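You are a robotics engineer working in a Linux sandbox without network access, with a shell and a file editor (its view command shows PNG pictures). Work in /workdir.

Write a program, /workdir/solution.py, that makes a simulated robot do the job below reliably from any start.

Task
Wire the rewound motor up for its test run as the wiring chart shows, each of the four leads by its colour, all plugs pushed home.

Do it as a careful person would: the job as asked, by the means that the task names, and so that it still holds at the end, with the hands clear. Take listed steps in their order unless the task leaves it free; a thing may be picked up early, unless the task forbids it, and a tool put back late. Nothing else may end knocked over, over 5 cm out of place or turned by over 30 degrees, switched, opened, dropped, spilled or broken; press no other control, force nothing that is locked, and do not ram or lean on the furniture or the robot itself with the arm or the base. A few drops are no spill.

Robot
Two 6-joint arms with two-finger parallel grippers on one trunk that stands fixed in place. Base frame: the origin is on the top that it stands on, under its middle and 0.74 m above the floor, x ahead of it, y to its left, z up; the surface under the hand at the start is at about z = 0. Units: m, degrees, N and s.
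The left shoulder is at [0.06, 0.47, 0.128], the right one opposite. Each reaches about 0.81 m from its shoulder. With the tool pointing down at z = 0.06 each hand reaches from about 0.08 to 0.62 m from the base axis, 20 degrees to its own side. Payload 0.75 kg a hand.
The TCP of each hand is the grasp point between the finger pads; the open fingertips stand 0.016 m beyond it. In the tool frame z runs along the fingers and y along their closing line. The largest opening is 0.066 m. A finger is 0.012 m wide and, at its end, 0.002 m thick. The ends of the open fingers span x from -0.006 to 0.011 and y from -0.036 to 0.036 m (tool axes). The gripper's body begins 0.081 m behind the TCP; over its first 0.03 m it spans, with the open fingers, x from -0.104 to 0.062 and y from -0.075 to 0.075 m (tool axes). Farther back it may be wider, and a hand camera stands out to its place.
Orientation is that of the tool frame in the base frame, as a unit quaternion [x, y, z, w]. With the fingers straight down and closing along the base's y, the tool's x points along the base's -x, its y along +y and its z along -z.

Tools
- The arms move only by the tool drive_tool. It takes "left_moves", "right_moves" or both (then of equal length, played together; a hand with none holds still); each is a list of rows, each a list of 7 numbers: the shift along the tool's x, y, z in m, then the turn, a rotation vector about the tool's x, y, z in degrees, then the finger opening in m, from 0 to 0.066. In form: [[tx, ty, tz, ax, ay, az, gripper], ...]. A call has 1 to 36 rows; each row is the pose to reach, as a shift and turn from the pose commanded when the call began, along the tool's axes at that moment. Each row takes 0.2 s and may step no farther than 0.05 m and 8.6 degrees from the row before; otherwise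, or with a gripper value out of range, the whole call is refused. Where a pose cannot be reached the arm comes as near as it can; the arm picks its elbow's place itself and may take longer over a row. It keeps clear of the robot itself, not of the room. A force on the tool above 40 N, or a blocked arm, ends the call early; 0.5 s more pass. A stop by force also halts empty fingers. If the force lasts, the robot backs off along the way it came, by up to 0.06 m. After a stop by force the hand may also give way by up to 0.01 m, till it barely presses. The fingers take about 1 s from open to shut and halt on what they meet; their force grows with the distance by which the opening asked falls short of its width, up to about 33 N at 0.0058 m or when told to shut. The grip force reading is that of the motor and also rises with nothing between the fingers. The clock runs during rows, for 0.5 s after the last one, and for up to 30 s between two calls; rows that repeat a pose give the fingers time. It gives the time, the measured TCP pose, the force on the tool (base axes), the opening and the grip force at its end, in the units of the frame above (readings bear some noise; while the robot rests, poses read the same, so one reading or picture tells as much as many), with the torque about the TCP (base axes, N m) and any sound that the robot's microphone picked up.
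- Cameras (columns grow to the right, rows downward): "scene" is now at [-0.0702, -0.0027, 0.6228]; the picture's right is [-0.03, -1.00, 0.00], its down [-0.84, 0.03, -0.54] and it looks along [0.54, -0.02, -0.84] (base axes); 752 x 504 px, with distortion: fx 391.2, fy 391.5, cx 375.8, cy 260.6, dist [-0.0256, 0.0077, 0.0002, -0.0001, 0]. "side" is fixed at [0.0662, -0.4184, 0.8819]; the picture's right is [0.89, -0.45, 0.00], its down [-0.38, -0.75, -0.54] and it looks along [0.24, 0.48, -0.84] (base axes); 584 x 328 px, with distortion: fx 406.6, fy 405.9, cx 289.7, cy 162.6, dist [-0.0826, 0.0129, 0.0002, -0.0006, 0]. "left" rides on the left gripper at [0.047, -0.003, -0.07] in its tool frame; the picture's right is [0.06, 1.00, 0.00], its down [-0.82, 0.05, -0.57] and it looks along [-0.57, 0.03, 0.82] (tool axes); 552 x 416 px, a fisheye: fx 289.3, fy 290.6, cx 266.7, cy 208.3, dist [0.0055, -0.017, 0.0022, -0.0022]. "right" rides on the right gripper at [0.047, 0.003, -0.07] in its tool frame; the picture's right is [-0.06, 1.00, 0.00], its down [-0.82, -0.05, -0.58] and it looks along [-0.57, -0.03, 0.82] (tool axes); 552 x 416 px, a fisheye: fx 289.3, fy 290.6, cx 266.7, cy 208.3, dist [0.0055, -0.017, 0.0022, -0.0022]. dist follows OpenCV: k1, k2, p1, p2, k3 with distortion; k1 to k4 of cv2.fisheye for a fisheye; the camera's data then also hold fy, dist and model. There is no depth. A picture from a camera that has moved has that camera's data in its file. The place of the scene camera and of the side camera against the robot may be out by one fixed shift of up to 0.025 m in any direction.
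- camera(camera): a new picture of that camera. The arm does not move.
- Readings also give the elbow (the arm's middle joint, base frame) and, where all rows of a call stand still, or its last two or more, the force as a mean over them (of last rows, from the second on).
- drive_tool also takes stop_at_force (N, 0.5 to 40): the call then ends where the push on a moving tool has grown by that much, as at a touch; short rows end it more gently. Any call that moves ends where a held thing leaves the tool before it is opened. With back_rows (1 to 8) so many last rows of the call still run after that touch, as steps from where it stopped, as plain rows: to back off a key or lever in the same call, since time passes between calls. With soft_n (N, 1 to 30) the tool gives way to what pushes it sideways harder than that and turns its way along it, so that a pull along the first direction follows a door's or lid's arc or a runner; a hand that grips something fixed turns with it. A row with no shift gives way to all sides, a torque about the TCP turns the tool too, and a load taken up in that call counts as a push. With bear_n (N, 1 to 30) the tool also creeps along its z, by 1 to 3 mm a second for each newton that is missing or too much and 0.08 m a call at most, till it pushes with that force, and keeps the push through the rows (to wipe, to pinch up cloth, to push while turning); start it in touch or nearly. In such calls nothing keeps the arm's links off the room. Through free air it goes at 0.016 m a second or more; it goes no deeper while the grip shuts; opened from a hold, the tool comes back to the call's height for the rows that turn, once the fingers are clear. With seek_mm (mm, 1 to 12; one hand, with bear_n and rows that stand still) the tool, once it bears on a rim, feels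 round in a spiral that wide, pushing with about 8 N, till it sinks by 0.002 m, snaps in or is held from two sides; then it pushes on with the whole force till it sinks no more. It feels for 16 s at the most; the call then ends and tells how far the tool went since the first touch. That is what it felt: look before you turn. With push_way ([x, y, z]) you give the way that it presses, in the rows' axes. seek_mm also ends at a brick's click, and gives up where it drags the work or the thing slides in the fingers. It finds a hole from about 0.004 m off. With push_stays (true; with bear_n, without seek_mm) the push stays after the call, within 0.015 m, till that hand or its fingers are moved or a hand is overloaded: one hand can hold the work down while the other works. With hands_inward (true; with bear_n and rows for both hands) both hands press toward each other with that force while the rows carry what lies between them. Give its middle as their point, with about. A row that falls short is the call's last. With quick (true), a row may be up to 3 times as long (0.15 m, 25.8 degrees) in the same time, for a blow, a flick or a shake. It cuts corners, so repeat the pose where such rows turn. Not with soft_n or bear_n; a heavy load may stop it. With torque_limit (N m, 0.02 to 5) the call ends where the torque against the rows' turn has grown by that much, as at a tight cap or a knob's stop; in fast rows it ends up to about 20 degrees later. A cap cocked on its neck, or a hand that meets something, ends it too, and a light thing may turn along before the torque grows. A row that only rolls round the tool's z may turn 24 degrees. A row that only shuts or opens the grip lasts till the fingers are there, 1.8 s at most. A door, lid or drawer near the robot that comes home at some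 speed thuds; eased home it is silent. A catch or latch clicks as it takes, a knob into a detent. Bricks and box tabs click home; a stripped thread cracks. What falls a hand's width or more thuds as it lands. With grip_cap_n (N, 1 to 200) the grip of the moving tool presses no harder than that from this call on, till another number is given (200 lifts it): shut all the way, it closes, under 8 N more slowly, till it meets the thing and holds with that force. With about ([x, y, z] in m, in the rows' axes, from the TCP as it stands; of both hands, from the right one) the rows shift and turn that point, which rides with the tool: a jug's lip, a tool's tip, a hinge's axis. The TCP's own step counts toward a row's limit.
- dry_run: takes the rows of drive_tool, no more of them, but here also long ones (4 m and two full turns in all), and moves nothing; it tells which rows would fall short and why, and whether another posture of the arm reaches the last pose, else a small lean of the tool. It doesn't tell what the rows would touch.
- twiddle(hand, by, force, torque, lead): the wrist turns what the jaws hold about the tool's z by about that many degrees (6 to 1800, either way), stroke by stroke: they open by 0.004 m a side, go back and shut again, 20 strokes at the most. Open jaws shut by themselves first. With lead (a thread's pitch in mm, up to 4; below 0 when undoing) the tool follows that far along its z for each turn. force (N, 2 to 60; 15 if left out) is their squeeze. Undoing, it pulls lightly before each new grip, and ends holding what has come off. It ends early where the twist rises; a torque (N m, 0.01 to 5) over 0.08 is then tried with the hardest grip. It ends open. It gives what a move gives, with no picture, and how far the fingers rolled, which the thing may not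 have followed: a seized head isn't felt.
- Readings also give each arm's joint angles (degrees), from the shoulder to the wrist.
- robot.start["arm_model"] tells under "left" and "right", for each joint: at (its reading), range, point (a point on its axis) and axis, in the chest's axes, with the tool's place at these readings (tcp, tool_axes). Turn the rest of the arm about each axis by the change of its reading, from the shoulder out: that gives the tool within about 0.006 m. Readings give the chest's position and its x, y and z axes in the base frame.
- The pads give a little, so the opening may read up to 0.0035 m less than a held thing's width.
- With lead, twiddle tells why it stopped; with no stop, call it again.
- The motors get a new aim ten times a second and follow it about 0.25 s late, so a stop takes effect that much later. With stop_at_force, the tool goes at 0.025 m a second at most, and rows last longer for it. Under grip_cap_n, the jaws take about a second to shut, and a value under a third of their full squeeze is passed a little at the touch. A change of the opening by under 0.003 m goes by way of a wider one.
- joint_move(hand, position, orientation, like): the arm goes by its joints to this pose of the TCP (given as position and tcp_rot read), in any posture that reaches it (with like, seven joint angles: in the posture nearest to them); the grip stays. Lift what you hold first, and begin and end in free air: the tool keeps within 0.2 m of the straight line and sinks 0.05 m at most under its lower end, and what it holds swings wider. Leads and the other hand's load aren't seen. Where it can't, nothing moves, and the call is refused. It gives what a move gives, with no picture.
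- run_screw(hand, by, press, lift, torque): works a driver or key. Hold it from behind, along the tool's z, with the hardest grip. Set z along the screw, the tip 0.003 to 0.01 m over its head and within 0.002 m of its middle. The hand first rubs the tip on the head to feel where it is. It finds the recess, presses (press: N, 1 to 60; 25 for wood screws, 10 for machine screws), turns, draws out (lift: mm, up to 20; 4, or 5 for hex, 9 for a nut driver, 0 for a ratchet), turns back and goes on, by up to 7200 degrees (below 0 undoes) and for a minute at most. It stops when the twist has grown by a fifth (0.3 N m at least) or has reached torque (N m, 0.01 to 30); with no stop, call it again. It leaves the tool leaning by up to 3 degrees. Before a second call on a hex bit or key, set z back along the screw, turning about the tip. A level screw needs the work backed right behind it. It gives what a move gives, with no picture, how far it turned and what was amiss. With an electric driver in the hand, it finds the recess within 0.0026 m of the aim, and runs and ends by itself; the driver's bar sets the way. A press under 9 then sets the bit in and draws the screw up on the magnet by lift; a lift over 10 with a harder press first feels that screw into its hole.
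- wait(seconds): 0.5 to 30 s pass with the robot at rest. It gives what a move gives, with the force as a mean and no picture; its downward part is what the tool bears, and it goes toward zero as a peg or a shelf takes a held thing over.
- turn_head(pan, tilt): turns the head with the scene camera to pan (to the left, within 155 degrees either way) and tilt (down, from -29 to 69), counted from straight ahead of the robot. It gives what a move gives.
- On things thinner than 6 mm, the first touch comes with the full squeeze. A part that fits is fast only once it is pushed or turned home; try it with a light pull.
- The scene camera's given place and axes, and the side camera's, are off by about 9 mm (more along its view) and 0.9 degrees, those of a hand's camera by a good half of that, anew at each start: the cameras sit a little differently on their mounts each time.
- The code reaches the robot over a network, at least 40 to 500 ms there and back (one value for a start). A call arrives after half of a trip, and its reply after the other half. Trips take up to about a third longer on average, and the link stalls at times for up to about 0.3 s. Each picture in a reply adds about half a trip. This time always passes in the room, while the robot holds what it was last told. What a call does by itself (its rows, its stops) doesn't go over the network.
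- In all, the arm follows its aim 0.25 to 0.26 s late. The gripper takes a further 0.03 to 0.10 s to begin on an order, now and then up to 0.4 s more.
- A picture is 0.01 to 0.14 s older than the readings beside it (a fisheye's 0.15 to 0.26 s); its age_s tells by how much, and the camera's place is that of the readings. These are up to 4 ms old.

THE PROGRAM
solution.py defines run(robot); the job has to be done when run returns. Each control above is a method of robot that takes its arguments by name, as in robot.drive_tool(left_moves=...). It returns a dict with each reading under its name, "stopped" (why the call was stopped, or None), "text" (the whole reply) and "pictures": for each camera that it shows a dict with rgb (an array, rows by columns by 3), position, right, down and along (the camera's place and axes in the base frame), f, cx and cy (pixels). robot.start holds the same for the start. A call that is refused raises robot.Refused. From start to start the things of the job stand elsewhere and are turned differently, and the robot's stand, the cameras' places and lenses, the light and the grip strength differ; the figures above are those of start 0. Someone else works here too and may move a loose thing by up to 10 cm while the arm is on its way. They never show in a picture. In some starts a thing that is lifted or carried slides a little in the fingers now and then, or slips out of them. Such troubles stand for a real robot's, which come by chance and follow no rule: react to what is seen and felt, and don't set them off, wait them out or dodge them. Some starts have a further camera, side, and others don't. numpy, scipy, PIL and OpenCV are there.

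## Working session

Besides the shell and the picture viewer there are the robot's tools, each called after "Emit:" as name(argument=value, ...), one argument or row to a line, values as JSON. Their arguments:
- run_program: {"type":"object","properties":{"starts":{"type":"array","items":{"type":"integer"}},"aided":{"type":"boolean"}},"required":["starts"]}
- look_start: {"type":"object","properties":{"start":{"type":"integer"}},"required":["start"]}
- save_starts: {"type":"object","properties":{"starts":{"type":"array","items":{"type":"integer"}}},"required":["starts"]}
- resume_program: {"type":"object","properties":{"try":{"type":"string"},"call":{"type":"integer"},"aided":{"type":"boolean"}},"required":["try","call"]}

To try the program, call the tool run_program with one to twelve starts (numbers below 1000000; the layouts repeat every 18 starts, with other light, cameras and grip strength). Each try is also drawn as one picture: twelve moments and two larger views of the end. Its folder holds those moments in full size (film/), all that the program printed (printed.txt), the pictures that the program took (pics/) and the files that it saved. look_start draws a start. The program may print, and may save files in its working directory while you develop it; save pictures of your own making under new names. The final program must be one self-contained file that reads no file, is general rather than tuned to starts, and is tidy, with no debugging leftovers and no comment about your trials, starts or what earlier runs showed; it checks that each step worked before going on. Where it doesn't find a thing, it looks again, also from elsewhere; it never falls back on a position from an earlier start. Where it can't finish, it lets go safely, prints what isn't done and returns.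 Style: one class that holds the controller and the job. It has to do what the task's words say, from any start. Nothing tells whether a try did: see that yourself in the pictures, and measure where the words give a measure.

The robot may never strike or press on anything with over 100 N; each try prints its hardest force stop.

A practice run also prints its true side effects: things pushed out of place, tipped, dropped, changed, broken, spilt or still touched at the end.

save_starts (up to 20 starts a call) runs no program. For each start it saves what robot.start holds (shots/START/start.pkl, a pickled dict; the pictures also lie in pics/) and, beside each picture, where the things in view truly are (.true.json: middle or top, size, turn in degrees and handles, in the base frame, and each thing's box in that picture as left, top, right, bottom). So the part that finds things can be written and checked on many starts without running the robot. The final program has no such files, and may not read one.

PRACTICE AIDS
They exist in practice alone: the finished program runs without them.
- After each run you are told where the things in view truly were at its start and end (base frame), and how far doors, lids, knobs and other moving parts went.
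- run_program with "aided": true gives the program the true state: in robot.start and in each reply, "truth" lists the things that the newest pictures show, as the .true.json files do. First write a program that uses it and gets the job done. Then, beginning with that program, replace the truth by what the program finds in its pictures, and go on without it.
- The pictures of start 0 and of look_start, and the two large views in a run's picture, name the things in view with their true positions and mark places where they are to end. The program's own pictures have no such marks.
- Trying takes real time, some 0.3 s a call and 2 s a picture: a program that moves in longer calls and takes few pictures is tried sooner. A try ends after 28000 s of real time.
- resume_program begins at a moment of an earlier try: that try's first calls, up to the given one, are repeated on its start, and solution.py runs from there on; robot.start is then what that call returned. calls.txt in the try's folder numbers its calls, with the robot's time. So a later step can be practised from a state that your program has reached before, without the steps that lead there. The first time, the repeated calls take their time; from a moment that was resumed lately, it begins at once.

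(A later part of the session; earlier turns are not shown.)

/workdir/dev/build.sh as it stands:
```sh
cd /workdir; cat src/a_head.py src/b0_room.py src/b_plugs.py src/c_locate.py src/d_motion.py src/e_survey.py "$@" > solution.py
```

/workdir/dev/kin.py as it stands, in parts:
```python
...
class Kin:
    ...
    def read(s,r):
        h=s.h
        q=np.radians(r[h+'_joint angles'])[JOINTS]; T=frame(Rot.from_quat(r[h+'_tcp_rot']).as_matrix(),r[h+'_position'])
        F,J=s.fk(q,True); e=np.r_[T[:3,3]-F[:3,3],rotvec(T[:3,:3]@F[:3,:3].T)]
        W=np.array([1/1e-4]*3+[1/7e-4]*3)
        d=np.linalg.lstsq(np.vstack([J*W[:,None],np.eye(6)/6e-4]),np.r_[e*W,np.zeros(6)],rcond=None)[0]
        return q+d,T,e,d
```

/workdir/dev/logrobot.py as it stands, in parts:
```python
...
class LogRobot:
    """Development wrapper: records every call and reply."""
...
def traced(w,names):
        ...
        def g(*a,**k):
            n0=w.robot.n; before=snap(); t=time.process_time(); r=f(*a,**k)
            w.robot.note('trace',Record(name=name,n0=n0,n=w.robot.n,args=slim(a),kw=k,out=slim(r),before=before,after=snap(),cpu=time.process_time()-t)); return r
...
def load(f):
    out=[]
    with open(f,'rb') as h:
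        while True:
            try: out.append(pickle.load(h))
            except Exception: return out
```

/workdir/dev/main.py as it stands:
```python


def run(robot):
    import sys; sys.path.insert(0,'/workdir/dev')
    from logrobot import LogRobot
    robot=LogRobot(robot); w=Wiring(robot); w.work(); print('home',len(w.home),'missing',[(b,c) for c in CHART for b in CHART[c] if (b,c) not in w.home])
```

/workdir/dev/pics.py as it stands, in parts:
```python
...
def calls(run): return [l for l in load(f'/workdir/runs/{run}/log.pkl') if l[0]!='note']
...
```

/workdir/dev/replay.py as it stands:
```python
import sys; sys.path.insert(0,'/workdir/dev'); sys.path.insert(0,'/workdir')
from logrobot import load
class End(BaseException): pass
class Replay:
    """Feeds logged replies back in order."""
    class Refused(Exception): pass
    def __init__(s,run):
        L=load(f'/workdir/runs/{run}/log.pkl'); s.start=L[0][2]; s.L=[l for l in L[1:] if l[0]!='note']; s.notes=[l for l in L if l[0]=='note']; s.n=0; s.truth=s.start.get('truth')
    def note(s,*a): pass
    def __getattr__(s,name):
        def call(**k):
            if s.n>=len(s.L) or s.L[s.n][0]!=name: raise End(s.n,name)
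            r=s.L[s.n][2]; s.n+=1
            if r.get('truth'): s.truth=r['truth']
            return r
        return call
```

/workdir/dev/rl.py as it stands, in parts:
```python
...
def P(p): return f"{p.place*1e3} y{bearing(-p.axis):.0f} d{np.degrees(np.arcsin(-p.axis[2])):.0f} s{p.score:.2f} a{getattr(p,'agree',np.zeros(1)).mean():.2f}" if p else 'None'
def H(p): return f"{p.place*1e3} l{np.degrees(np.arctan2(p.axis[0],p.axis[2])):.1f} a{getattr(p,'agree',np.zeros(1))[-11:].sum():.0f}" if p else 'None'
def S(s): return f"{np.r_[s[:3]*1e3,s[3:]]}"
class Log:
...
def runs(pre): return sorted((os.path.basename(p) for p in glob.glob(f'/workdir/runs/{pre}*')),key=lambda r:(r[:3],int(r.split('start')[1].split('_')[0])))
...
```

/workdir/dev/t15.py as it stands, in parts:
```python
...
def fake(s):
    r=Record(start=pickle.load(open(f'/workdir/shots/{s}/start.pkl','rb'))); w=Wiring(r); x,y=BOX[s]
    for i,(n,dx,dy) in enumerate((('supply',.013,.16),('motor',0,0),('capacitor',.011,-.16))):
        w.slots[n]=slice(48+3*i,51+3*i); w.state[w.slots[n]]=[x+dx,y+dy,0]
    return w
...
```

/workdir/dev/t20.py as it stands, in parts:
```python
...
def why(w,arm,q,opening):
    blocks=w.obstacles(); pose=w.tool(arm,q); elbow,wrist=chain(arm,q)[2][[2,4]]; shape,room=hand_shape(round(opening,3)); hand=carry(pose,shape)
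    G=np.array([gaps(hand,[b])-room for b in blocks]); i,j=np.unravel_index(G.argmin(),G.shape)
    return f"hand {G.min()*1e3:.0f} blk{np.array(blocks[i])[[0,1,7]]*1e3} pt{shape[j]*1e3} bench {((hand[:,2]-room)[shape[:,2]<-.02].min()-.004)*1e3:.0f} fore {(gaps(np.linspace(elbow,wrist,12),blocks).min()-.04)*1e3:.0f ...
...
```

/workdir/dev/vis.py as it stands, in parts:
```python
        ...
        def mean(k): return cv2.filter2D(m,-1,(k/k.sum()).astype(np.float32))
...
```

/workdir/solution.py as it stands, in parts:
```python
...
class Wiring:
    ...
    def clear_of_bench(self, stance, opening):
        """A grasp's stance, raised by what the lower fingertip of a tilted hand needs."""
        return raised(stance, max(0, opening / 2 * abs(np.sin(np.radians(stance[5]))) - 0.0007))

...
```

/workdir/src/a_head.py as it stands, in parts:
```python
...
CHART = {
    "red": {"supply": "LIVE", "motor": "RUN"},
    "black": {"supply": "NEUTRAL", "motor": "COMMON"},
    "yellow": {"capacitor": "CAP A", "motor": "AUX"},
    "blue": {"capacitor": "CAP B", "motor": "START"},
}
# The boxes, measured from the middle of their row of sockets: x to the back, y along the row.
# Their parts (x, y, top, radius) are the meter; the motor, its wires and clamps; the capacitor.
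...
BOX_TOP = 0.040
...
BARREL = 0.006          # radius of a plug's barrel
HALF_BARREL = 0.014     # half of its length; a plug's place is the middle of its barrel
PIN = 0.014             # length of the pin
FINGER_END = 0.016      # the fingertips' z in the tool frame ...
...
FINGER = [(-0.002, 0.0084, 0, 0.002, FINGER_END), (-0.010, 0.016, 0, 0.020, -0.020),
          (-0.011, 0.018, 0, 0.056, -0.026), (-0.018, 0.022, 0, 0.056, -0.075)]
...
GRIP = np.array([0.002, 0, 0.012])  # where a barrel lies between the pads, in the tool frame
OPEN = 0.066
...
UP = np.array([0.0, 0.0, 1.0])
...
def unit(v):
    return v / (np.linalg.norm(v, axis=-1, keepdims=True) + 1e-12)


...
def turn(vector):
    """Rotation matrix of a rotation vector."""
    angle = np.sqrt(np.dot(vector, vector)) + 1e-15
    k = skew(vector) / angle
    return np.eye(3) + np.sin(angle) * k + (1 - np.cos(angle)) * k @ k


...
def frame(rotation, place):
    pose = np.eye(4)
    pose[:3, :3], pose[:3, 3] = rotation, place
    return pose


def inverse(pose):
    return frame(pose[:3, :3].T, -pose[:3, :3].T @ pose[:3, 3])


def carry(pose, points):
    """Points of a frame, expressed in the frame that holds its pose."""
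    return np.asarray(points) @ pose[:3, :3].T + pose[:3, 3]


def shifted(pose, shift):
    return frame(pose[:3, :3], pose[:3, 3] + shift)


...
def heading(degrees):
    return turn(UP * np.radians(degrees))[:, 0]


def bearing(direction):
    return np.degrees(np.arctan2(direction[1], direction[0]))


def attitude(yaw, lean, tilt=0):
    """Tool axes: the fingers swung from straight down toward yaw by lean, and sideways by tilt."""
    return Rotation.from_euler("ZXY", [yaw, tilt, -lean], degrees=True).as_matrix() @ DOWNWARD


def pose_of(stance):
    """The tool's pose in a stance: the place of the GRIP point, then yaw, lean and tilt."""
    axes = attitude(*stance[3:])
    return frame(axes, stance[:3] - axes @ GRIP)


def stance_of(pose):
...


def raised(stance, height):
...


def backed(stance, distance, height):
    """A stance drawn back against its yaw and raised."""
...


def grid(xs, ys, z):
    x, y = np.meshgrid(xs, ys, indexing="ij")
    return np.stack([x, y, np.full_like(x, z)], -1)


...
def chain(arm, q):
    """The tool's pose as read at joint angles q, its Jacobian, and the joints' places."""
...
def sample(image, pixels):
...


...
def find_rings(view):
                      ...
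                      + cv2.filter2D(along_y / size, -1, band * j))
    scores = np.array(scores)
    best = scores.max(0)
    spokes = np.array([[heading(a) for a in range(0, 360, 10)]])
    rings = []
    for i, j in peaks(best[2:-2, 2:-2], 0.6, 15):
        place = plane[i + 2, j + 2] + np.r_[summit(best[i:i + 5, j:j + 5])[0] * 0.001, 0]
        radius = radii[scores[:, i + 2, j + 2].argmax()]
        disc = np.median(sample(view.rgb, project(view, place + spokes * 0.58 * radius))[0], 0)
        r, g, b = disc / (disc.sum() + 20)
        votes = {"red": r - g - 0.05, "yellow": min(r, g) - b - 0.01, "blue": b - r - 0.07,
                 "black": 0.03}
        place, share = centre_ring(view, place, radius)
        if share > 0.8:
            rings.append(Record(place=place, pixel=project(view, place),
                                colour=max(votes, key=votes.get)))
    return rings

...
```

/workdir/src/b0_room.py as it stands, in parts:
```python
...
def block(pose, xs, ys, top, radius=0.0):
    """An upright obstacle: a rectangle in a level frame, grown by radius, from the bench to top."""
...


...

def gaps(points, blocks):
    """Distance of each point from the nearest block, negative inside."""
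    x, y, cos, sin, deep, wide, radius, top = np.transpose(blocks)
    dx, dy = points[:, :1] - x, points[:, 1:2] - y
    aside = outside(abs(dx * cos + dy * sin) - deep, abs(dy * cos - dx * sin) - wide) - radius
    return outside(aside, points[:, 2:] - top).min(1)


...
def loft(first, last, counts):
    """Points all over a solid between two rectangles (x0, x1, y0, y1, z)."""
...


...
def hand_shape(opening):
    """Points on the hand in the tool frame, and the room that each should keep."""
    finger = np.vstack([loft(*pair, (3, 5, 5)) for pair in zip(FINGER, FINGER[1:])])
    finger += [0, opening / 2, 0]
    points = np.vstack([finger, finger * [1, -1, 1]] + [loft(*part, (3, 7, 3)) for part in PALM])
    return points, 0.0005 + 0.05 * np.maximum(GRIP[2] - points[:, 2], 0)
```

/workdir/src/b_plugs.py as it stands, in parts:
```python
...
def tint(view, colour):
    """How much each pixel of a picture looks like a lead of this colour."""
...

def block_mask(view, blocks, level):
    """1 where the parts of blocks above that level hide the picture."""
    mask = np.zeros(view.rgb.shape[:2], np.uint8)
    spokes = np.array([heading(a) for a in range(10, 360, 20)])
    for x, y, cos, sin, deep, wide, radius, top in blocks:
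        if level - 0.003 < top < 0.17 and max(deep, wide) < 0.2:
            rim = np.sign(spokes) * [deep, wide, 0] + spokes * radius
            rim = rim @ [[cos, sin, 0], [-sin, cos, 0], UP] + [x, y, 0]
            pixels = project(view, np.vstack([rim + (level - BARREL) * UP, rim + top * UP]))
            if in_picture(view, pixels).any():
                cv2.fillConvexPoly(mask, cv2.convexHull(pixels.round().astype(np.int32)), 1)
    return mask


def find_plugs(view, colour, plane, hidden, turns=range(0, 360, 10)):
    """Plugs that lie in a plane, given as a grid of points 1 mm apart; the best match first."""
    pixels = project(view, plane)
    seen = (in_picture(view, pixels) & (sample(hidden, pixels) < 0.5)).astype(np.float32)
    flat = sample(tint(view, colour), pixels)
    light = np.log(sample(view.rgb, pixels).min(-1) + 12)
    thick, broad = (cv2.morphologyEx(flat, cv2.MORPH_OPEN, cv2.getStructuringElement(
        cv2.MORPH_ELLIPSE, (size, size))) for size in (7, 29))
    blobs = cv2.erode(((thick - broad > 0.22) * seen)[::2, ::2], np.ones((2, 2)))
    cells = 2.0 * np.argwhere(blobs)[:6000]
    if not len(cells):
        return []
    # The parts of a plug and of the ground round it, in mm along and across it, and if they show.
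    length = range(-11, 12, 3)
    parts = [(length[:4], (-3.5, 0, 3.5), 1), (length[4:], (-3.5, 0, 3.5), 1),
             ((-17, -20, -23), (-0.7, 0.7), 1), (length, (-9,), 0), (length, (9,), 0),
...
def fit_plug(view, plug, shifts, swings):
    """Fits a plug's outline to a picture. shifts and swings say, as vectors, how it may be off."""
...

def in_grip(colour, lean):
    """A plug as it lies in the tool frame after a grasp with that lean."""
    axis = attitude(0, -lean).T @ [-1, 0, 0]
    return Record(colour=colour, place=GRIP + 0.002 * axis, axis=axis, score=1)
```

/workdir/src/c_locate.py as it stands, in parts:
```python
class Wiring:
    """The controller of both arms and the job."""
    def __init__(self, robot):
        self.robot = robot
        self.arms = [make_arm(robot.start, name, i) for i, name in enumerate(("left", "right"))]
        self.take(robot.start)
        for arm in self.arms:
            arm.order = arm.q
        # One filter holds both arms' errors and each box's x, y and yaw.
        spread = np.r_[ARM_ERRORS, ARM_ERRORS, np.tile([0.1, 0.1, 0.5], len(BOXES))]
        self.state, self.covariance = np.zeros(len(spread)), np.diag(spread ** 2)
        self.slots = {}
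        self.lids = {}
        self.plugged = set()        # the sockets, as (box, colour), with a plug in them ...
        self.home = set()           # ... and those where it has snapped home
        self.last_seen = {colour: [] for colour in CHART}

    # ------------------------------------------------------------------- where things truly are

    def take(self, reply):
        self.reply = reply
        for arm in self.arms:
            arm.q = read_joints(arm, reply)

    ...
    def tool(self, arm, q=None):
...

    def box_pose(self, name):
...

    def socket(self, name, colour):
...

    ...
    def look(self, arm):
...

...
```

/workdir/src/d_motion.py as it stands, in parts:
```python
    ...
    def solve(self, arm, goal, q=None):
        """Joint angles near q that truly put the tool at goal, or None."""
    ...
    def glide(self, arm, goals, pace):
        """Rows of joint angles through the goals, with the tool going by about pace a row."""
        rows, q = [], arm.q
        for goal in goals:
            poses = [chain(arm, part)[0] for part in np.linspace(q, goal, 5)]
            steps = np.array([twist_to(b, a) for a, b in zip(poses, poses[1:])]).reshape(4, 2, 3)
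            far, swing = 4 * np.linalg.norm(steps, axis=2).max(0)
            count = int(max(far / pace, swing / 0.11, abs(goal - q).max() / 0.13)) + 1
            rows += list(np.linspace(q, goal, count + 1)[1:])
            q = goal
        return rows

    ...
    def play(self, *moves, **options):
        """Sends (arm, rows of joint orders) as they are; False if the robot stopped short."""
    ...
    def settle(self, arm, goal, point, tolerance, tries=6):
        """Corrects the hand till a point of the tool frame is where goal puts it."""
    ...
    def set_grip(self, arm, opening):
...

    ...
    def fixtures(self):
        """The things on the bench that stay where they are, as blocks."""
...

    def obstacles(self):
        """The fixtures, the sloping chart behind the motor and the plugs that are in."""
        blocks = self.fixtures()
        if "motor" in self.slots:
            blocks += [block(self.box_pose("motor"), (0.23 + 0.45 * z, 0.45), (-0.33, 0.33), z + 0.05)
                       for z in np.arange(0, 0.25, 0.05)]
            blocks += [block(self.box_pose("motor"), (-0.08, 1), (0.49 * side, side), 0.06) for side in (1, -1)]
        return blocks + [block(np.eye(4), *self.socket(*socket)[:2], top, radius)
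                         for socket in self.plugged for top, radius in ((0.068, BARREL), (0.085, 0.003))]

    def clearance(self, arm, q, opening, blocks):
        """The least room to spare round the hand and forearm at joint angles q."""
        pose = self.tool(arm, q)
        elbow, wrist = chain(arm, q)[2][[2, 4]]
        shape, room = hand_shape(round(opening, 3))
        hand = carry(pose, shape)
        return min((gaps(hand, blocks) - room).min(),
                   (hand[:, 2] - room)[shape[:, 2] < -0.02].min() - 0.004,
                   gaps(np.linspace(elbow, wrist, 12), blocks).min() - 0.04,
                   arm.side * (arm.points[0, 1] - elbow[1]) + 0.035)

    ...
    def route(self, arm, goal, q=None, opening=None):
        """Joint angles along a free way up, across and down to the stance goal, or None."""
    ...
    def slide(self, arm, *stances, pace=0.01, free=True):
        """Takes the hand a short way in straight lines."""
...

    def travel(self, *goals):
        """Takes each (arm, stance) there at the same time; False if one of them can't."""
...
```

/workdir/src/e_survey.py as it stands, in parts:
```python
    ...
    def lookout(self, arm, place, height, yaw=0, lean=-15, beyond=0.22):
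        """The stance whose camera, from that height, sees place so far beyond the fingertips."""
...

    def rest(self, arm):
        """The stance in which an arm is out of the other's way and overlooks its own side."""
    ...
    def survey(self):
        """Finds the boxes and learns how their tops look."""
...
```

```bash
cd /workdir && python3 - <<'EOF'
import re
def sub(f,a,b,n=1):
    s=open(f).read(); assert a in s,(f,a); open(f,'w').write(s.replace(a,b) if n==0 else s.replace(a,b,n))
# hand model
sub('src/b0_room.py','''    finger = np.vstack([loft(*pair, (3, 5, 5)) for pair in zip(FINGER, FINGER[1:])])
''','''    counts = (5, 3, 10), (4, 8, 2), (2, 6, 5)
    finger = np.vstack([loft(*part) for part in zip(FINGER, FINGER[1:], counts)])
''')
sub('src/b0_room.py','0.0005 + 0.05 * np.maximum(GRIP[2] - points[:, 2], 0)','np.clip(0.12 * (FINGER_END - points[:, 2]), 0.001, 0.005)')
sub('src/b0_room.py','''def gaps(points''','''def plug_block(plug, cable=0.0):
    """A plug that lies on the bench, with so much of its cable."""
    pose = frame(turn(UP * np.radians(bearing(plug.axis))), plug.place)
    return block(pose, (-0.01 - cable, 0.01), 0, plug.place[2] + BARREL - 0.001, BARREL - 0.001)


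def gaps(points''')
sub('src/b_plugs.py','''    flat = sample(tint(view, colour), pixels)
''','''    flat = cv2.morphologyEx(sample(tint(view, colour), pixels), cv2.MORPH_CLOSE, disc(5))
''')
sub('src/b_plugs.py','''(cv2.morphologyEx(flat, cv2.MORPH_OPEN, cv2.getStructuringElement(
        cv2.MORPH_ELLIPSE, (size, size))) for size in (7, 29))''','''(cv2.morphologyEx(flat, cv2.MORPH_OPEN, disc(size)) for size in (7, 29))''')
sub('src/b_plugs.py','''def block_mask(''','''def disc(size):
    return cv2.getStructuringElement(cv2.MORPH_ELLIPSE, (size, size))


def block_mask(''')
sub('src/a_head.py','disc = np.median','middle = np.median'); sub('src/a_head.py','disc / (disc.sum()','middle / (middle.sum()')
EOF
sh dev/build.sh src/f_job.py dev/main.py; cat dev/t17.py; cd dev; python3 t17.py | tail -30
```

```text
from replay import *
from solution import *
import pickle,os,time
np.set_printoptions(precision=1,suppress=True,linewidth=200)
if not os.path.exists('v/look.pkl'):
    D=[]
    for s in (19,20,21,22,25,26,29,32):
        r=Replay(f'008_start{s}'); w=Wiring(r); w.survey(); V=[]
        T={tuple(t['centre']):t for l in r.L for t in l[2].get('truth') or [] if 'plug' in t['name']}
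        for x,y in((0.17,0.3),(0.33,0.33),(0.16,0.16)):
            w.travel(*[(a,w.lookout(a,np.array([x,a.side*y,0]),0.29,0,-22)) for a in w.arms]); V+=[(a.name,w.look(a)) for a in w.arms]
        w.robot=None; D.append((s,w,V,list(T.values()))); print([a.balance*100 for a in w.arms])
    pickle.dump(D,open('v/look.pkl','wb'))
D=pickle.load(open('v/look.pkl','rb'))
t0=time.time();n=0
for s,w,V,T in D:
    for k,(name,v) in enumerate(V):
        for c in (('red','black') if name=='left' else ('yellow','blue','black')):
            P=w.lying_plugs(v,c,v.pose[:3,3]+[.06,0,0],0.25); n+=1; out=[]; used=[]
            for p in P:
                t=min((t for t in T if c in t['name']),key=lambda t:np.linalg.norm(t['centre']-p.place)); d=(p.place+.002*p.axis-t['centre'])*1e3; da=(bearing(p.axis)-t['yaw']+90+180)%360-180
                ok=np.linalg.norm(d)<16 and abs(da)<20; used.append(t if ok else None)
                out.append(f"{p.score:.2f}/{p.agree.mean():.2f} "+(f"{d[:2]} {da:.0f}" if ok else f"FALSE {p.place*1e3} px{project(v,p.place)}"))
            for t in T:
                if c in t['name'] and t not in used:
                    px=project(v,np.array([t['centre']+heading(t['yaw']-90)*u for u in(-.02,0,.02)]))
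                    if visible(v,px).all() and abs(t['centre']-v.pose[:3,3]-[.06,0,0])[:2].max()<.22: out.append(f"MISS px{px[1]}")
            if out: print(s,k,c,' | '.join(out))
print((time.time()-t0)/n)
[array([ 96.8, 100.4, 103. ], dtype=float32), array([ 96.6, 101.3, 102.2], dtype=float32)]
[array([ 99.9, 101.3,  98.9], dtype=float32), array([102.7, 101. ,  96.5], dtype=float32)]
[array([100.4,  99.3, 100.3], dtype=float32), array([102.2, 100.5,  97.5], dtype=float32)]
[array([ 90.3, 103.3, 108.1], dtype=float32), array([ 95.4, 102.3, 102.6], dtype=float32)]
[array([ 96.4, 101.2, 102.7], dtype=float32), array([ 96.7, 102.1, 101.4], dtype=float32)]
[array([ 93.7, 100.7, 106.4], dtype=float32), array([ 91.4, 103. , 107. ], dtype=float32)]
[array([103.6,  99.4,  97.2], dtype=float32), array([ 96.7, 100.1, 103.4], dtype=float32)]
[array([101.4, 101.2,  97.5], dtype=float32), array([102.8, 102. ,  95.6], dtype=float32)]Traceback (most recent call last):
  File "/workdir/dev/t17.py", line 13, in <module>
    pickle.dump(D,open('v/look.pkl','wb'))
                  ~~~~^^^^^^^^^^^^^^^^^^^
FileNotFoundError: [Errno 2] No such file or directory: 'v/look.pkl'
```

```bash
cd /workdir && python3 dev/t17.py > /tmp/o.txt; grep -c . /tmp/o.txt; grep -E "FALSE|MISS" /tmp/o.txt | cut -c1-150
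cat > src/f_job.py <<'EOF'

    # ---------------------------------------------------------------------------- finding plugs

    def lying_plugs(self, view, colour, middle, reach):
        """The plugs of that colour which a picture shows on the bench within reach of a place."""
        steps = np.arange(-reach, reach, 0.001)
        hidden = np.maximum(view.fingers, block_mask(view, self.fixtures(), BARREL))
        found = find_plugs(view, colour, grid(middle[0] + steps, middle[1] + steps, BARREL), hidden)
        plugs = [fit_plug(view, plug, np.diag([0.003, 0.003, 0.0007]),
                          [0.15 * UP, 0.03 * np.cross(UP, plug.axis)])
                 for plug in found[:4] if plug.score > 0.45]
        return [plug for plug in plugs if plug.score + plug.agree.mean() > 1.38]

    def scan(self, arm, middle, reach):
        """Looks for the loose plugs on this arm's side within reach of a place."""
        view = self.look(arm)
        self.in_sight = [plug for colour in LEADS[arm.name]
                         for plug in self.lying_plugs(view, colour, middle, reach)]
        for colour in LEADS[arm.name]:
            plugs = [plug for plug in self.in_sight if plug.colour == colour]
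            if len(plugs) >= len(self.last_seen[colour]):
                self.last_seen[colour] = plugs

    def search(self, arm, socket):
        """Looks from one place after another for a grasp on a plug for that socket."""
        places = [plug.place for plug in self.last_seen[socket[1]][:1]]
        places += [np.array([x, arm.side * y, 0]) for x, y in (
            (0.18, 0.29), (0.3, 0.34), (0.15, 0.15), (0.42, 0.33), (0.2, 0.41), (0.13, 0.03))]
        for place in places:
            arm.grip = OPEN
            if any(self.travel((arm, self.lookout(arm, place, 0.29, 0, lean, 0.12)))
                   for lean in (-20, -8)):
                self.scan(arm, place + [0.04, 0, 0], 0.25)
                grasp = self.choose_grasp(arm, socket)
                if grasp:
                    return grasp
        return None

    def held_plug(self, arm, view, plug, loose=False):
        """Where a picture shows the plug in the fingers, in the tool frame; else None."""
        view = Record(**{**vars(view), "pose": arm.mount})
        sideways = np.array([0.0, 1, 0])
        normal = np.cross(plug.axis, sideways)
        shifts = [0.003 * plug.axis, 0.0005 * sideways, (0.001 if loose else 0.0001) * normal]
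        swings = [(0.05 if loose else 0.004) * sideways, 0.02 * normal]
        fits = []
        for swing in (0, -0.2, 0.2, -0.4) if loose else (0,):
            for slid in (0, 0.003, -0.003, 0.006, -0.006):
                axis = turn(swing * sideways) @ plug.axis
                guess = Record(colour=plug.colour, score=-4 * abs(swing) - 100 * abs(slid),
                               place=plug.place + slid * axis, axis=axis)
                fits.append(fit_plug(view, guess, shifts, swings))
        best = max(fits, key=lambda fit: fit.score + fit.agree[-11:].sum() + 0.3 * fit.agree.sum())
        best.axis = unit(best.axis * [1, 0, 1])
        return best if best.agree[-11:].sum() >= 6 else None

    def standing_plug(self, view, socket):
        """How far short of home a picture shows the plug in a socket; None if it shows none."""
        seat = self.socket(*socket) + HALF_BARREL * UP
        guesses = [Record(colour=socket[1], place=seat + short * UP, axis=-UP, score=0)
                   for short in (0, 0.003, 0.006, 0.009)]
        fits = [fit_plug(view, guess, np.diag([0.0007, 0.0007, 0.003]), np.eye(3)[:2] * 0.05)
                for guess in guesses]
        best = max(fits, key=lambda fit: fit.agree[:-1].mean() + fit.agree[-11:-1].mean())
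        return best.place[2] - seat[2] if best.agree[:-1].mean() > 0.55 else None

    # ------------------------------------------------------------------------- planning a grasp

    def room_in(self, arm, stance, opening, blocks):
        """The clearance of an arm in a stance, reached from its resting posture."""
        q = arm.zero
        for part in np.linspace(self.rest(arm), stance, 5):
            q = self.solve(arm, pose_of(part), q)
            if q is None or q[4] < 0.2:
                return -1
        return self.clearance(arm, q, opening, blocks)

    def over(self, arm, plug, lean, tilt=0):
        """The stance that has a lying plug between the pads, with the hand over its cable."""
        yaw = (bearing(-plug.axis) + arm.side * 45 + 180) % 360 - 180 - arm.side * 45
        return np.r_[(plug.place - 0.001 * plug.axis)[:2], plug.place[2] - 0.0005, yaw, -lean, tilt]

    def plan_grasp(self, arm, plug, socket):
        """The best way to take a plug up for that socket, or None."""
        blocks = self.obstacles() + [plug_block(near) for near in self.in_sight if near is not plug]
        options = [(abs(lean - 35) + 2 * abs(tilt) + 8 * (opening < 0.024), lean, tilt, opening)
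                   for lean in (35, 30, 25, 20, 15, 0) for tilt in (0, 10, -10, 20, -20, 30, -30)
                   for opening in (0.026, 0.018)]
        for cost, lean, tilt, opening in sorted(options):
            stance = self.over(arm, plug, lean, tilt)
            if self.room_in(arm, clear_of_bench(stance, opening), opening, blocks) > 0.0005:
                tries = sum(np.linalg.norm(place - plug.place) < 0.012 for place in self.tried)
                cost += 500 * np.linalg.norm(plug.place - self.socket(*socket)) + 30 * tries
                return Record(plug=plug, stance=stance, opening=opening, cost=cost, tries=tries)
        return None

    def choose_grasp(self, arm, socket):
        """The best grasp on a plug in sight that belongs in that socket, or None."""
        grasps = [self.plan_grasp(arm, plug, socket)
                  for plug in self.in_sight if plug.colour == socket[1]]
        return min((grasp for grasp in grasps if grasp and grasp.tries < 3),
                   key=lambda grasp: grasp.cost, default=None)

    def free_spot(self, arm, colour):
        """A plug as it should lie on the bench to be taken up easily."""
        box = next(name for name in CHART[colour] if name != "motor")
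        anchors = [self.socket(*socket) for socket in self.plugged if socket[1] == colour]
        blocks = self.obstacles() + [plug_block(plug, 0.15) for lead in CHART if lead != colour
                                     for plug in self.last_seen[lead]]
        spots = []
        for ahead, aside in ((-0.09, 0.12), (-0.12, 0.08), (-0.02, 0.15), (0.06, 0.15),
                             (-0.13, 0), (-0.12, -0.06), (-0.1, 0.18), (0, 0.22)):
            for yaw in (0, -30, 30, -70):
                place = self.box_pose(box)[:3, 3] + [ahead, arm.side * aside, BARREL - BOX_TOP]
                spot = Record(colour=colour, place=place, axis=-heading(arm.side * yaw))
                room = self.room_in(arm, self.over(arm, spot, 25), 0.04, blocks)
                stretch = max([0.21] + [np.linalg.norm(anchor - place) for anchor in anchors])
                spot.score = min(room, 0.02) - stretch - 0.0002 * len(spots)
                spots.append(spot)
        return max(spots, key=lambda spot: spot.score)

    # --------------------------------------------------------------- picking up and laying down

    def holding(self, arm):
        return arm.grip == 0 and self.opening(arm) > 0.008

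    def pick(self, arm, grasp, socket):
        """Closes in on a plug, looking on the way, and lifts it; gives how it lies in the hand."""
        for height, opening, reach in ((0.06, 0.045, 0.13), (0.02, None, 0.07)):
            arm.grip, place = opening or grasp.opening, grasp.plug.place
            if not self.travel((arm, raised(grasp.stance, height))):
                self.tried.append(place)
                return None
            self.scan(arm, place, reach)
            grasp = self.choose_grasp(arm, socket)
            if not grasp:
                self.tried.append(place)
                return None
        plug = grasp.plug
        self.tried.append(plug.place)
        if not self.pinch(arm, grasp):
            self.let_go(arm, 0.02, 0, 0.04)
            return None
        to_tool = inverse(self.tool(arm))
        held = Record(colour=plug.colour, place=carry(to_tool, plug.place) * [1, 0, 1],
                      axis=unit(to_tool[:3, :3] @ plug.axis * [1, 0, 1]))
        self.last_seen[plug.colour] = [other for other in self.last_seen[plug.colour]
                                       if np.linalg.norm(other.place - plug.place) > 0.012]
        self.slide(arm, raised(grasp.stance, 0.035))
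        seen = self.holding(arm) and self.held_plug(arm, self.look(arm), held, loose=True)
        if seen and held_firmly(seen):
            return seen
        self.lay_down(arm, seen or held)
        return None

    def pinch(self, arm, grasp):
        """Lowers the fingers to the bench on both sides of a plug and shuts them on it."""
        arm.grip = grasp.opening
        if not self.travel((arm, raised(grasp.stance, 0.016))):
            return False
        self.settle(arm, pose_of(raised(grasp.stance, 0.015)), GRIP, [0.0012, 0.0012, 0.004], 4)
        self.slide(arm, raised(clear_of_bench(grasp.stance, arm.grip), 0.002), pace=0.005)
        if stance_of(self.tool(arm))[2] > clear_of_bench(grasp.stance, arm.grip)[2] + 0.007:
            return False
        self.set_grip(arm, 0.015)
        low = clear_of_bench(grasp.stance, 2 * BARREL)
        for _ in range(2):
            self.slide(arm, low, free=False)
            if stance_of(self.tool(arm))[2] < low[2] + 0.001:
                break
        return (self.set_grip(arm, 0) or self.set_grip(arm, 0)) and self.holding(arm)

    def let_go(self, arm, opening, distance, height):
        """Opens the fingers and draws the hand back and up."""
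        self.set_grip(arm, opening) or self.set_grip(arm, opening)
        self.slide(arm, backed(stance_of(self.tool(arm)), distance, height))

    def lay_down(self, arm, held):
        """Lays a plug that is still in the hand on a free spot of the bench."""
        if self.holding(arm):
            spot = self.free_spot(arm, held.colour)
            stance = self.over(arm, spot, np.clip(90 - lean_of(held), 0, 30))
            if self.travel((arm, raised(stance, 0.03))):
                self.slide(arm, raised(stance, 0.005), free=False)
            self.last_seen[held.colour].insert(0, spot)
        self.let_go(arm, 0.026, 0, 0.05)

    # ------------------------------------------------------------------------ putting a plug in

    def seat_stance(self, held, socket, yaw):
        """The stance in which a held plug is upright and home in a socket."""
        lean, nose = lean_of(held), held.place + HALF_BARREL * held.axis
        return np.r_[self.socket(*socket) + attitude(yaw, lean) @ (GRIP - nose), yaw, lean, 0]

    def plan_seat(self, arm, held, socket):
        """The yaw that leaves the hand most room at a socket, or None if there is none."""
        best, most = None, 0
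        blocks = self.obstacles()
        for swing in (-8, 0, -16, -24, 10, -32, -40, 20, 30):
            yaw = bearing(self.box_pose(socket[0])[:3, 0]) + arm.side * swing
            seat = self.seat_stance(held, socket, yaw)
            room = min(self.room_in(arm, stance, 0.019, blocks)
                       for stance in (raised(seat, 0.003), backed(seat, 0.04, 0.05)))
            if room > most:
                best, most = yaw, room
            if most > 0.003:
                break
        return best

    def push(self, arm, force, seek):
        """Presses the held plug down, feeling for the hole; True if it was heard to snap home."""
        way = self.tool(arm)[:3, :3].T @ -UP
        heard = len(self.sounds)
        if self.play((arm, [arm.order] * 6), bear_n=force, seek_mm=seek, push_way=way.tolist()):
            self.unload(arm)
        return "snap" in self.sounds[heard:]

    def unload(self, arm):
        """Eases off a push by a move that a touch ends: after it the hand's aim is known again."""
        for _ in range(3):
            arm.ordered = chain(arm, arm.q)[0]
            q = self.solve(arm, shifted(self.tool(arm), 0.008 * UP))
            if q is None or not self.play((arm, self.glide(arm, [q], 0.002)), stop_at_force=1):
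                return

    def plug_in(self, arm, held, socket):
        """Carries a held plug to its socket and pushes it home; False if it didn't go in."""
        yaw = self.plan_seat(arm, held, socket)
        if yaw is None:
            return False
        if not self.travel((arm, backed(self.seat_stance(held, socket, yaw), 0.04, 0.05))):
            return False
        for height in (PIN + 0.012, PIN + 0.004):
            if not self.holding(arm):
                return False
            held = self.held_plug(arm, self.look(arm), held) or held
            self.slide(arm, raised(self.seat_stance(held, socket, yaw), height))
        tip = held.place + (HALF_BARREL + PIN) * held.axis
        aim = pose_of(raised(self.seat_stance(held, socket, yaw), PIN + 0.0025))
        self.settle(arm, aim, tip, [0.0007, 0.0007, 0.002], 5)
        if not self.holding(arm):
            return False
        if self.push(arm, 20, 3):
            self.home.add(socket)
        elif self.standing_plug(self.look(arm), socket) is None:
            self.slide(arm, raised(stance_of(self.tool(arm)), 0.03))
            return False
        self.plugged.add(socket)
        self.let_go(arm, 0.02, 0.04, 0.02)
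        return True

    # ---------------------------------------------------------------------------------- the job

    def wire(self, arm, socket):
        """Gets a plug into a socket."""
        self.tried = []
        for _ in range(6):
            grasp = self.search(arm, socket)
            if not grasp:
                return False
            held = self.pick(arm, grasp, socket)
            if held and self.plug_in(arm, held, socket):
                return True
            if held:
                self.lay_down(arm, held)
        return False

    def work(self):
        if not self.survey():
            return
        for arm, other in (self.arms, self.arms[::-1]):
            self.travel((other, self.rest(other)))
            for colour in LEADS[arm.name]:
                for box in CHART[colour]:
                    self.wire(arm, (box, colour))
        self.travel((arm, self.rest(arm)))
EOF
cat > dev/ed.py <<'EOF'
def sub(f,a,b,n=1):
    f='/workdir/src/'+f if '/' not in f else f
    s=open(f).read(); assert a in s,(f,a); open(f,'w').write(s.replace(a,b) if n==0 else s.replace(a,b,n))
def cut(f,a,b,new=''):
    """replace from the start of a up to (not including) b"""
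    f='/workdir/src/'+f; s=open(f).read(); i=s.index(a); j=s.index(b,i+1) if b else len(s); open(f,'w').write(s[:i]+new+s[j:])
EOF
cd dev; python3 - <<'EOF'
from ed import *
sub('a_head.py','''# The boxes, measured''','''LEADS = {"left": ("red", "black"), "right": ("yellow", "blue")}    # the arm that wires each lead
# The boxes, measured''')
sub('a_head.py','''def grid(xs''','''def clear_of_bench(stance, opening):
    """A grasp's stance, raised by what the lower fingertip of a tilted hand needs."""
    return raised(stance, opening / 2 * abs(np.sin(np.radians(stance[5]))))


def grid(xs''')
cut('b_plugs.py','def in_grip',None,'''def lean_of(held):
    """The lean of the hand that stands a held plug upright."""
    return np.degrees(np.arctan2(held.axis[0], held.axis[2]))


def held_firmly(held):
    """Whether a plug lies deep enough between the pads, and so that it can be pushed home."""
    off = held.place - GRIP
    return (30 < lean_of(held) < 80 and abs(off @ held.axis - 0.002) < 0.007
            and off @ np.cross(held.axis, [0, 1, 0]) < 0.0025)
''')
sub('c_locate.py','''        self.take(robot.start)
''','''        self.sounds = ""
        self.take(robot.start)
''')
sub('c_locate.py','''        self.reply = reply
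''','''        self.reply = reply
        self.sounds += str(reply.get("heard") or "")
''')
sub('c_locate.py','''for colour in CHART}
''','''for colour in CHART}
        self.in_sight = []          # the loose plugs in the newest picture
        self.tried = []             # the places where a grasp has been tried
''')
sub('d_motion.py','swing / 0.11','swing / 0.09')
EOF
cat > main.py <<'EOF'


def run(robot):
    import sys; sys.path.insert(0,'/workdir/dev')
    from logrobot import LogRobot, traced
    robot=LogRobot(robot); w=Wiring(robot)
    traced(w,'look scan held_plug standing_plug choose_grasp travel settle pinch pick lay_down plug_in push wire unplug hoist press_home inspect'.split())
    w.work(); print('home',len(w.home),'missing',[(b,c) for c in CHART for b in CHART[c] if (b,c) not in w.home],w.sounds)
EOF
cat > notes.py <<'EOF'
from rl import *
def show(g,a=0,b=9999,brief=False):
    line=''
    for t in g.tr:
        if not a<=t.n<=b: continue
        k=t.name; s=None
        if k=='scan' and not brief: s=' | '.join(p.colour[:3]+P(p) for p in pickle.loads(t.after)['in_sight'])
        elif k=='choose_grasp' and (not brief or not t.out): s=t.out and S(t.out.stance)+f' o{t.out.opening*1e3:.0f} cpu{t.cpu:.1f}' or 'None'
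        elif k=='travel' and not t.out and t.args: s='FAILED '+S(t.args[0][1])+str(g.calls[t.n][2].get('stopped') if t.n>t.n0 else 'no route')[:90]
        elif k=='pinch':
            w=g.w(t,True); arm=g.arm(w,t.args[0]); s=f"{t.out} {S(t.args[1].stance.round(3))} off{(stance_of(w.tool(arm))-t.args[1].stance)[:3]*1e3} w{w.opening(arm)*1e3:.1f}"
        elif k=='held_plug' and (not brief or t.kw or not t.out or np.linalg.norm(t.out.place-t.args[2].place)>.001): s=H(t.args[2])+' -> '+H(t.out)
        elif k=='settle' and t.args[2][0]>.01:
            w=g.w(t,True); arm=g.arm(w,t.args[0]); tip=t.args[2]; goal=carry(t.args[1],tip); miss=(carry(w.tool(arm),tip)-goal)*1e3
        elif k=='push':
            went=[x.split(': ')[1] for n in range(t.n0+1,t.n+1) for x in g.calls[n][2]['text'].split('\n') if 'first touch' in x]
            s=f"{t.out} aim{miss if 'miss' in dir() else ''} went{np.array(eval(went[0]))*1e3 if went else ''}"
        elif k=='standing_plug': s=f"{t.args[1]} {t.out and round(t.out*1e3,1)}"
        elif k in('lay_down','unplug','hoist','press_home'): s=f"from {t.n0} {t.out}"
        elif k=='wire': s=f"{t.args[1]} {t.out} ==="
        if s: print(t.n,k,s)
if __name__=='__main__':
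    x=[a for a in sys.argv[1:] if a!='-b']
    for r in ([x[0]] if '_' in x[0] else runs(x[0])): print('#',r); show(Log(r),*map(int,x[1:]),brief='-b' in sys.argv)
EOF
cd ..; sh dev/build.sh src/f_job.py dev/main.py; cat dev/t18.py
```

```text
66
20 0 black 0.86/0.94 [-4.7  1.9] 1 | MISS px[266.4 157.3]
26 0 red 0.90/0.86 [-12.7   6.8] 1 | 0.83/0.80 FALSE [298.2 324.4   5.8] px[285.8 208.4] | MISS px[277.5 220.2]
26 0 black 0.84/1.00 FALSE [158.1 335.4   5.9] px[307.   69.9] | 0.83/0.97 [-14.9   4.1] 0 | MISS px[301.8  82.7]
32 0 black MISS px[349.1 213.5]
from t15 import *
import glob,json
for s in range(18):
    w=fake(s); T={}; t0=time.time()
    for f in glob.glob(f'shots/{s}/**/*.true.json',recursive=True):
        j=json.load(open(f)); j=j if isinstance(j,list) else j.get('things',j)
        for t in j: T[(t['name'],tuple(t['centre']))]=t
    out=[]
    for c,ends in CHART.items():
        a=w.arms[0 if 'supply' in ends else 1]; q0=w.solve(a,pose_of(w.rest(a)),a.zero)
        for b,t in zip(ends,[t for t in T.values() if t['name']==c+' test plug']):
            a.q=q0; ax=heading(t['yaw']-90); p=Record(colour=c,place=np.array(t['centre'])-.002*ax,axis=ax); g=w.plan_grasp(a,p,(b,c))
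            if not g: out.append(c[:3]+':NONE'); w.plugged.add((b,c)); continue
            r=w.route(a,raised(g.stance,.06),opening=.045); h=in_grip(c,-g.stance[4]); y=w.plan_seat(a,h,(b,c))
            r2=r and w.route(a,backed(w.seat_stance(h,(b,c),y),.04,.05),r[-1],.012)
            out.append(f"{c[:3]}:{-g.stance[4]:.0f},{g.stance[5]:.0f},{g.opening*1e3:.0f},y{y:.0f}"+('' if r2 else '!ROUTE2' if r else '!ROUTE1')); w.plugged.add((b,c))
    print(s,*out,round(time.time()-t0,1))
```

```bash
cd /workdir && cat > dev/t18.py <<'EOF'
from t15 import *
import glob,json
def in_grip(colour, lean):
    axis = attitude(0, -lean).T @ [-1, 0, 0]
    return Record(colour=colour, place=GRIP + 0.002 * axis, axis=axis, score=1)
for s in map(int,sys.argv[1:] or range(18)):
    w=fake(s); T={}; t0=time.time()
    for f in glob.glob(f'shots/{s}/**/*.true.json',recursive=True):
        j=json.load(open(f)); j=j if isinstance(j,list) else j.get('things',j)
        for t in j: T[(t['name'],tuple(t['centre']))]=t
    out=[]
    w.in_sight=[Record(colour=t['name'].split()[0],place=np.array(t['centre'])-.002*heading(t['yaw']-90),axis=heading(t['yaw']-90)) for t in T.values() if 'test plug' in t['name']]
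    for c,ends in CHART.items():
        a=w.arms[0 if 'supply' in ends else 1]; q0=w.solve(a,pose_of(w.rest(a)),a.zero)
        for b in ends:
            a.q=q0; g=w.choose_grasp(a,(b,c))
            if not g: out.append(c[:3]+':NONE'); w.plugged.add((b,c)); continue
            w.in_sight=[p for p in w.in_sight if p is not g.plug]
            r=w.route(a,raised(g.stance,.06),opening=.045); h=in_grip(c,max(15,-g.stance[4])); y=w.plan_seat(a,h,(b,c))
            r2=r and y is not None and w.route(a,backed(w.seat_stance(h,(b,c),y),.04,.05),r[-1],.012)
            out.append(f"{c[:3]}:{-g.stance[4]:.0f}"+(f",t{g.stance[5]:.0f}" if g.stance[5] else '')+('n' if g.opening<.02 else '')+(f",y{y}" if y is None or abs(y)!=8 else '')+('' if r2 else '!ROUTE2' if r else '!ROUTE1')); w.plugged.add((b,c))
    print(s,*out,round(time.time()-t0,1))
EOF
cd dev; python3 - <<'EOF'
from ed import *
sub('d_motion.py','''            blocks += [block(self.box_pose("motor"), (-0.08, 1), (0.49 * side, side), 0.06) for side in (1, -1)]
''','''            blocks.append(block(self.box_pose("motor"), (-0.08, 1), (0.49, 1), 0.06))
''')
EOF
cd ..; sh dev/build.sh src/f_job.py dev/main.py; python3 dev/t18.py
```

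```text
0 red:25,t-10 red:-0,t-30 bla:35 bla:35 yel:35 yel:35,y16.0 blu:30 blu:-0,y16.0 2.5
1 red:35 red:25,t-10,y-16.0 bla:20 bla:30 yel:35 yel:35 blu:35 blu:35 1.1
2 red:35 red:35 bla:-0 bla:30,t-10 yel:35 yel:35,y16.0 blu:30 blu:30,t-10 1.3
3 red:20,t-10 red:15,t-20,y-16.0 bla:35 bla:35 yel:30 yel:30,y16.0 blu:30 blu:30 1.9
4 red:35 red:30,t-10 bla:35 bla:35 yel:35 yel:35,y24.0 blu:30 blu:15,y32.0 1.6
5 red:35 red:35 bla:35 bla:35 yel:35 yel:35,y16.0 blu:15 blu:25,t10 1.1
6 red:25 red:30,t-20 bla:35 bla:35 yel:35 yel:35,y16.0 blu:25,t10 blu:-0,t10,y16.0 2.0
7 red:30 red:30 bla:35 bla:20,t-10 yel:35 yel:30,y16.0 blu:20 blu:-0,t10,y16.0 1.7
8 red:15 red:20,y-24.0 bla:35 bla:30,t-10 yel:35 yel:35,y24.0 blu:35 blu:25,t10,y16.0 1.5
9 red:30,t-10 red:-0,t-30 bla:30 bla:35 yel:35 yel:35,y16.0 blu:20 blu:20,y16.0 2.2
10 red:25,t-10 red:-0,t-20n,y-24.0 bla:35 bla:35 yel:35 yel:35 blu:20 blu:25 2.1
11 red:30 red:30,y-24.0 bla:35 bla:35,y-16.0 yel:15 yel:15 blu:35,y0.0 blu:35 1.3
12 red:35 red:35,t-10 bla:35 bla:35 yel:35 yel:35,y16.0 blu:35 blu:30,t10,y16.0 1.3
13 red:35 red:35,y-16.0 bla:35 bla:35 yel:35 yel:35,y24.0 blu:35,t10 blu:-0,t10,y32.0 1.6
14 red:35 red:35 bla:35 bla:25 yel:35 yel:35,y16.0 blu:-0 blu:25,t-10 1.3
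15 red:35 red:35 bla:25 bla:35 yel:30 yel:20,y24.0 blu:30 blu:35 1.1
16 red:15,t-10!ROUTE1 red:30,t-10!ROUTE1 bla:35 bla:35 yel:30 yel:30,y24.0 blu:35 blu:35,y16.0 1.5
17 red:25 red:25 bla:30 bla:35 yel:35 yel:35,y16.0 blu:35 blu:15,y16.0 1.1
```

```bash
cd /workdir/dev && cat > t24.py <<'EOF'
from t15 import *
from t20 import why,reach,S
import glob,json
s=16; w=fake(s); T={}
for f in glob.glob(f'../shots/{s}/**/*.true.json',recursive=True):
    j=json.load(open(f)); j=j if isinstance(j,list) else j.get('things',j)
    for t in j: T[(t['name'],tuple(t['centre']))]=t
w.in_sight=[Record(colour=t['name'].split()[0],place=np.array(t['centre'])-.002*heading(t['yaw']-90),axis=heading(t['yaw']-90)) for t in T.values() if 'test plug' in t['name']]
for p in w.in_sight: print(p.colour,p.place,round(bearing(-p.axis)))
a=w.arms[0]; a.q=w.solve(a,pose_of(w.rest(a)),a.zero); g=w.choose_grasp(a,('supply','red')); print(S(g.stance))
for h in (0,.02,.06,.09,.14): print(h,why(w,a,reach(w,a,raised(g.stance,h)),.045))
EOF
python3 t24.py
```

```text
red [0.1 0.3 0. ] 35
red [0.2 0.2 0. ] 35
black [0.2 0.4 0. ] 11
black [0.2 0.4 0. ] 11
yellow [ 0.3 -0.3  0. ] 13
yellow [ 0.3 -0.3  0. ] 13
blue [ 0.1 -0.2  0. ] -35
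blue [ 0.1 -0.2  0. ] -35
[165.5 236.7   5.5  35.  -15.  -10. ]
0 hand -4 blk[273. 195.  40.] pt[-10.  -42.5 -20. ] bench 16 fore 86 elb 51 q[ 53.  -7. 147.  28.  35.  64.]
0.02 hand 8 blk[273. 195.  40.] pt[ -6.4 -34.5  -4. ] bench 36 fore 70 elb 35 q[ 52. -11. 145.  25.  40.  68.]
0.06 hand 32 blk[273. 195.  40.] pt[ -2.  -24.5  16. ] bench 76 fore 43 elb 8 q[ 52. -18. 141.  21.  49.  74.]
0.09 hand 58 blk[273. 195.  40.] pt[ -2.  -24.5  16. ] bench 106 fore 28 elb -7 q[ 52. -21. 137.  19.  56.  77.]
0.14 hand 94 blk[ 60. 470. 160.] pt[-12.8  78.5 -38.2] bench 156 fore 12 elb -23 q[ 52. -25. 130.  17.  66.  80.]
```

```bash
cd /workdir/dev && python3 - <<'EOF'
from ed import *
sub('d_motion.py','arm.side * (arm.points[0, 1] - elbow[1]) + 0.035','elbow[1] - self.arms[1].points[0, 1] + 0.035')
EOF
cd ..; sh dev/build.sh src/f_job.py dev/main.py; python3 dev/t18.py 16
```

```text
16 red:15,t-10 red:30,t-10 bla:35 bla:35 yel:30 yel:30,y24.0 blu:35 blu:35,y16.0 1.3
```

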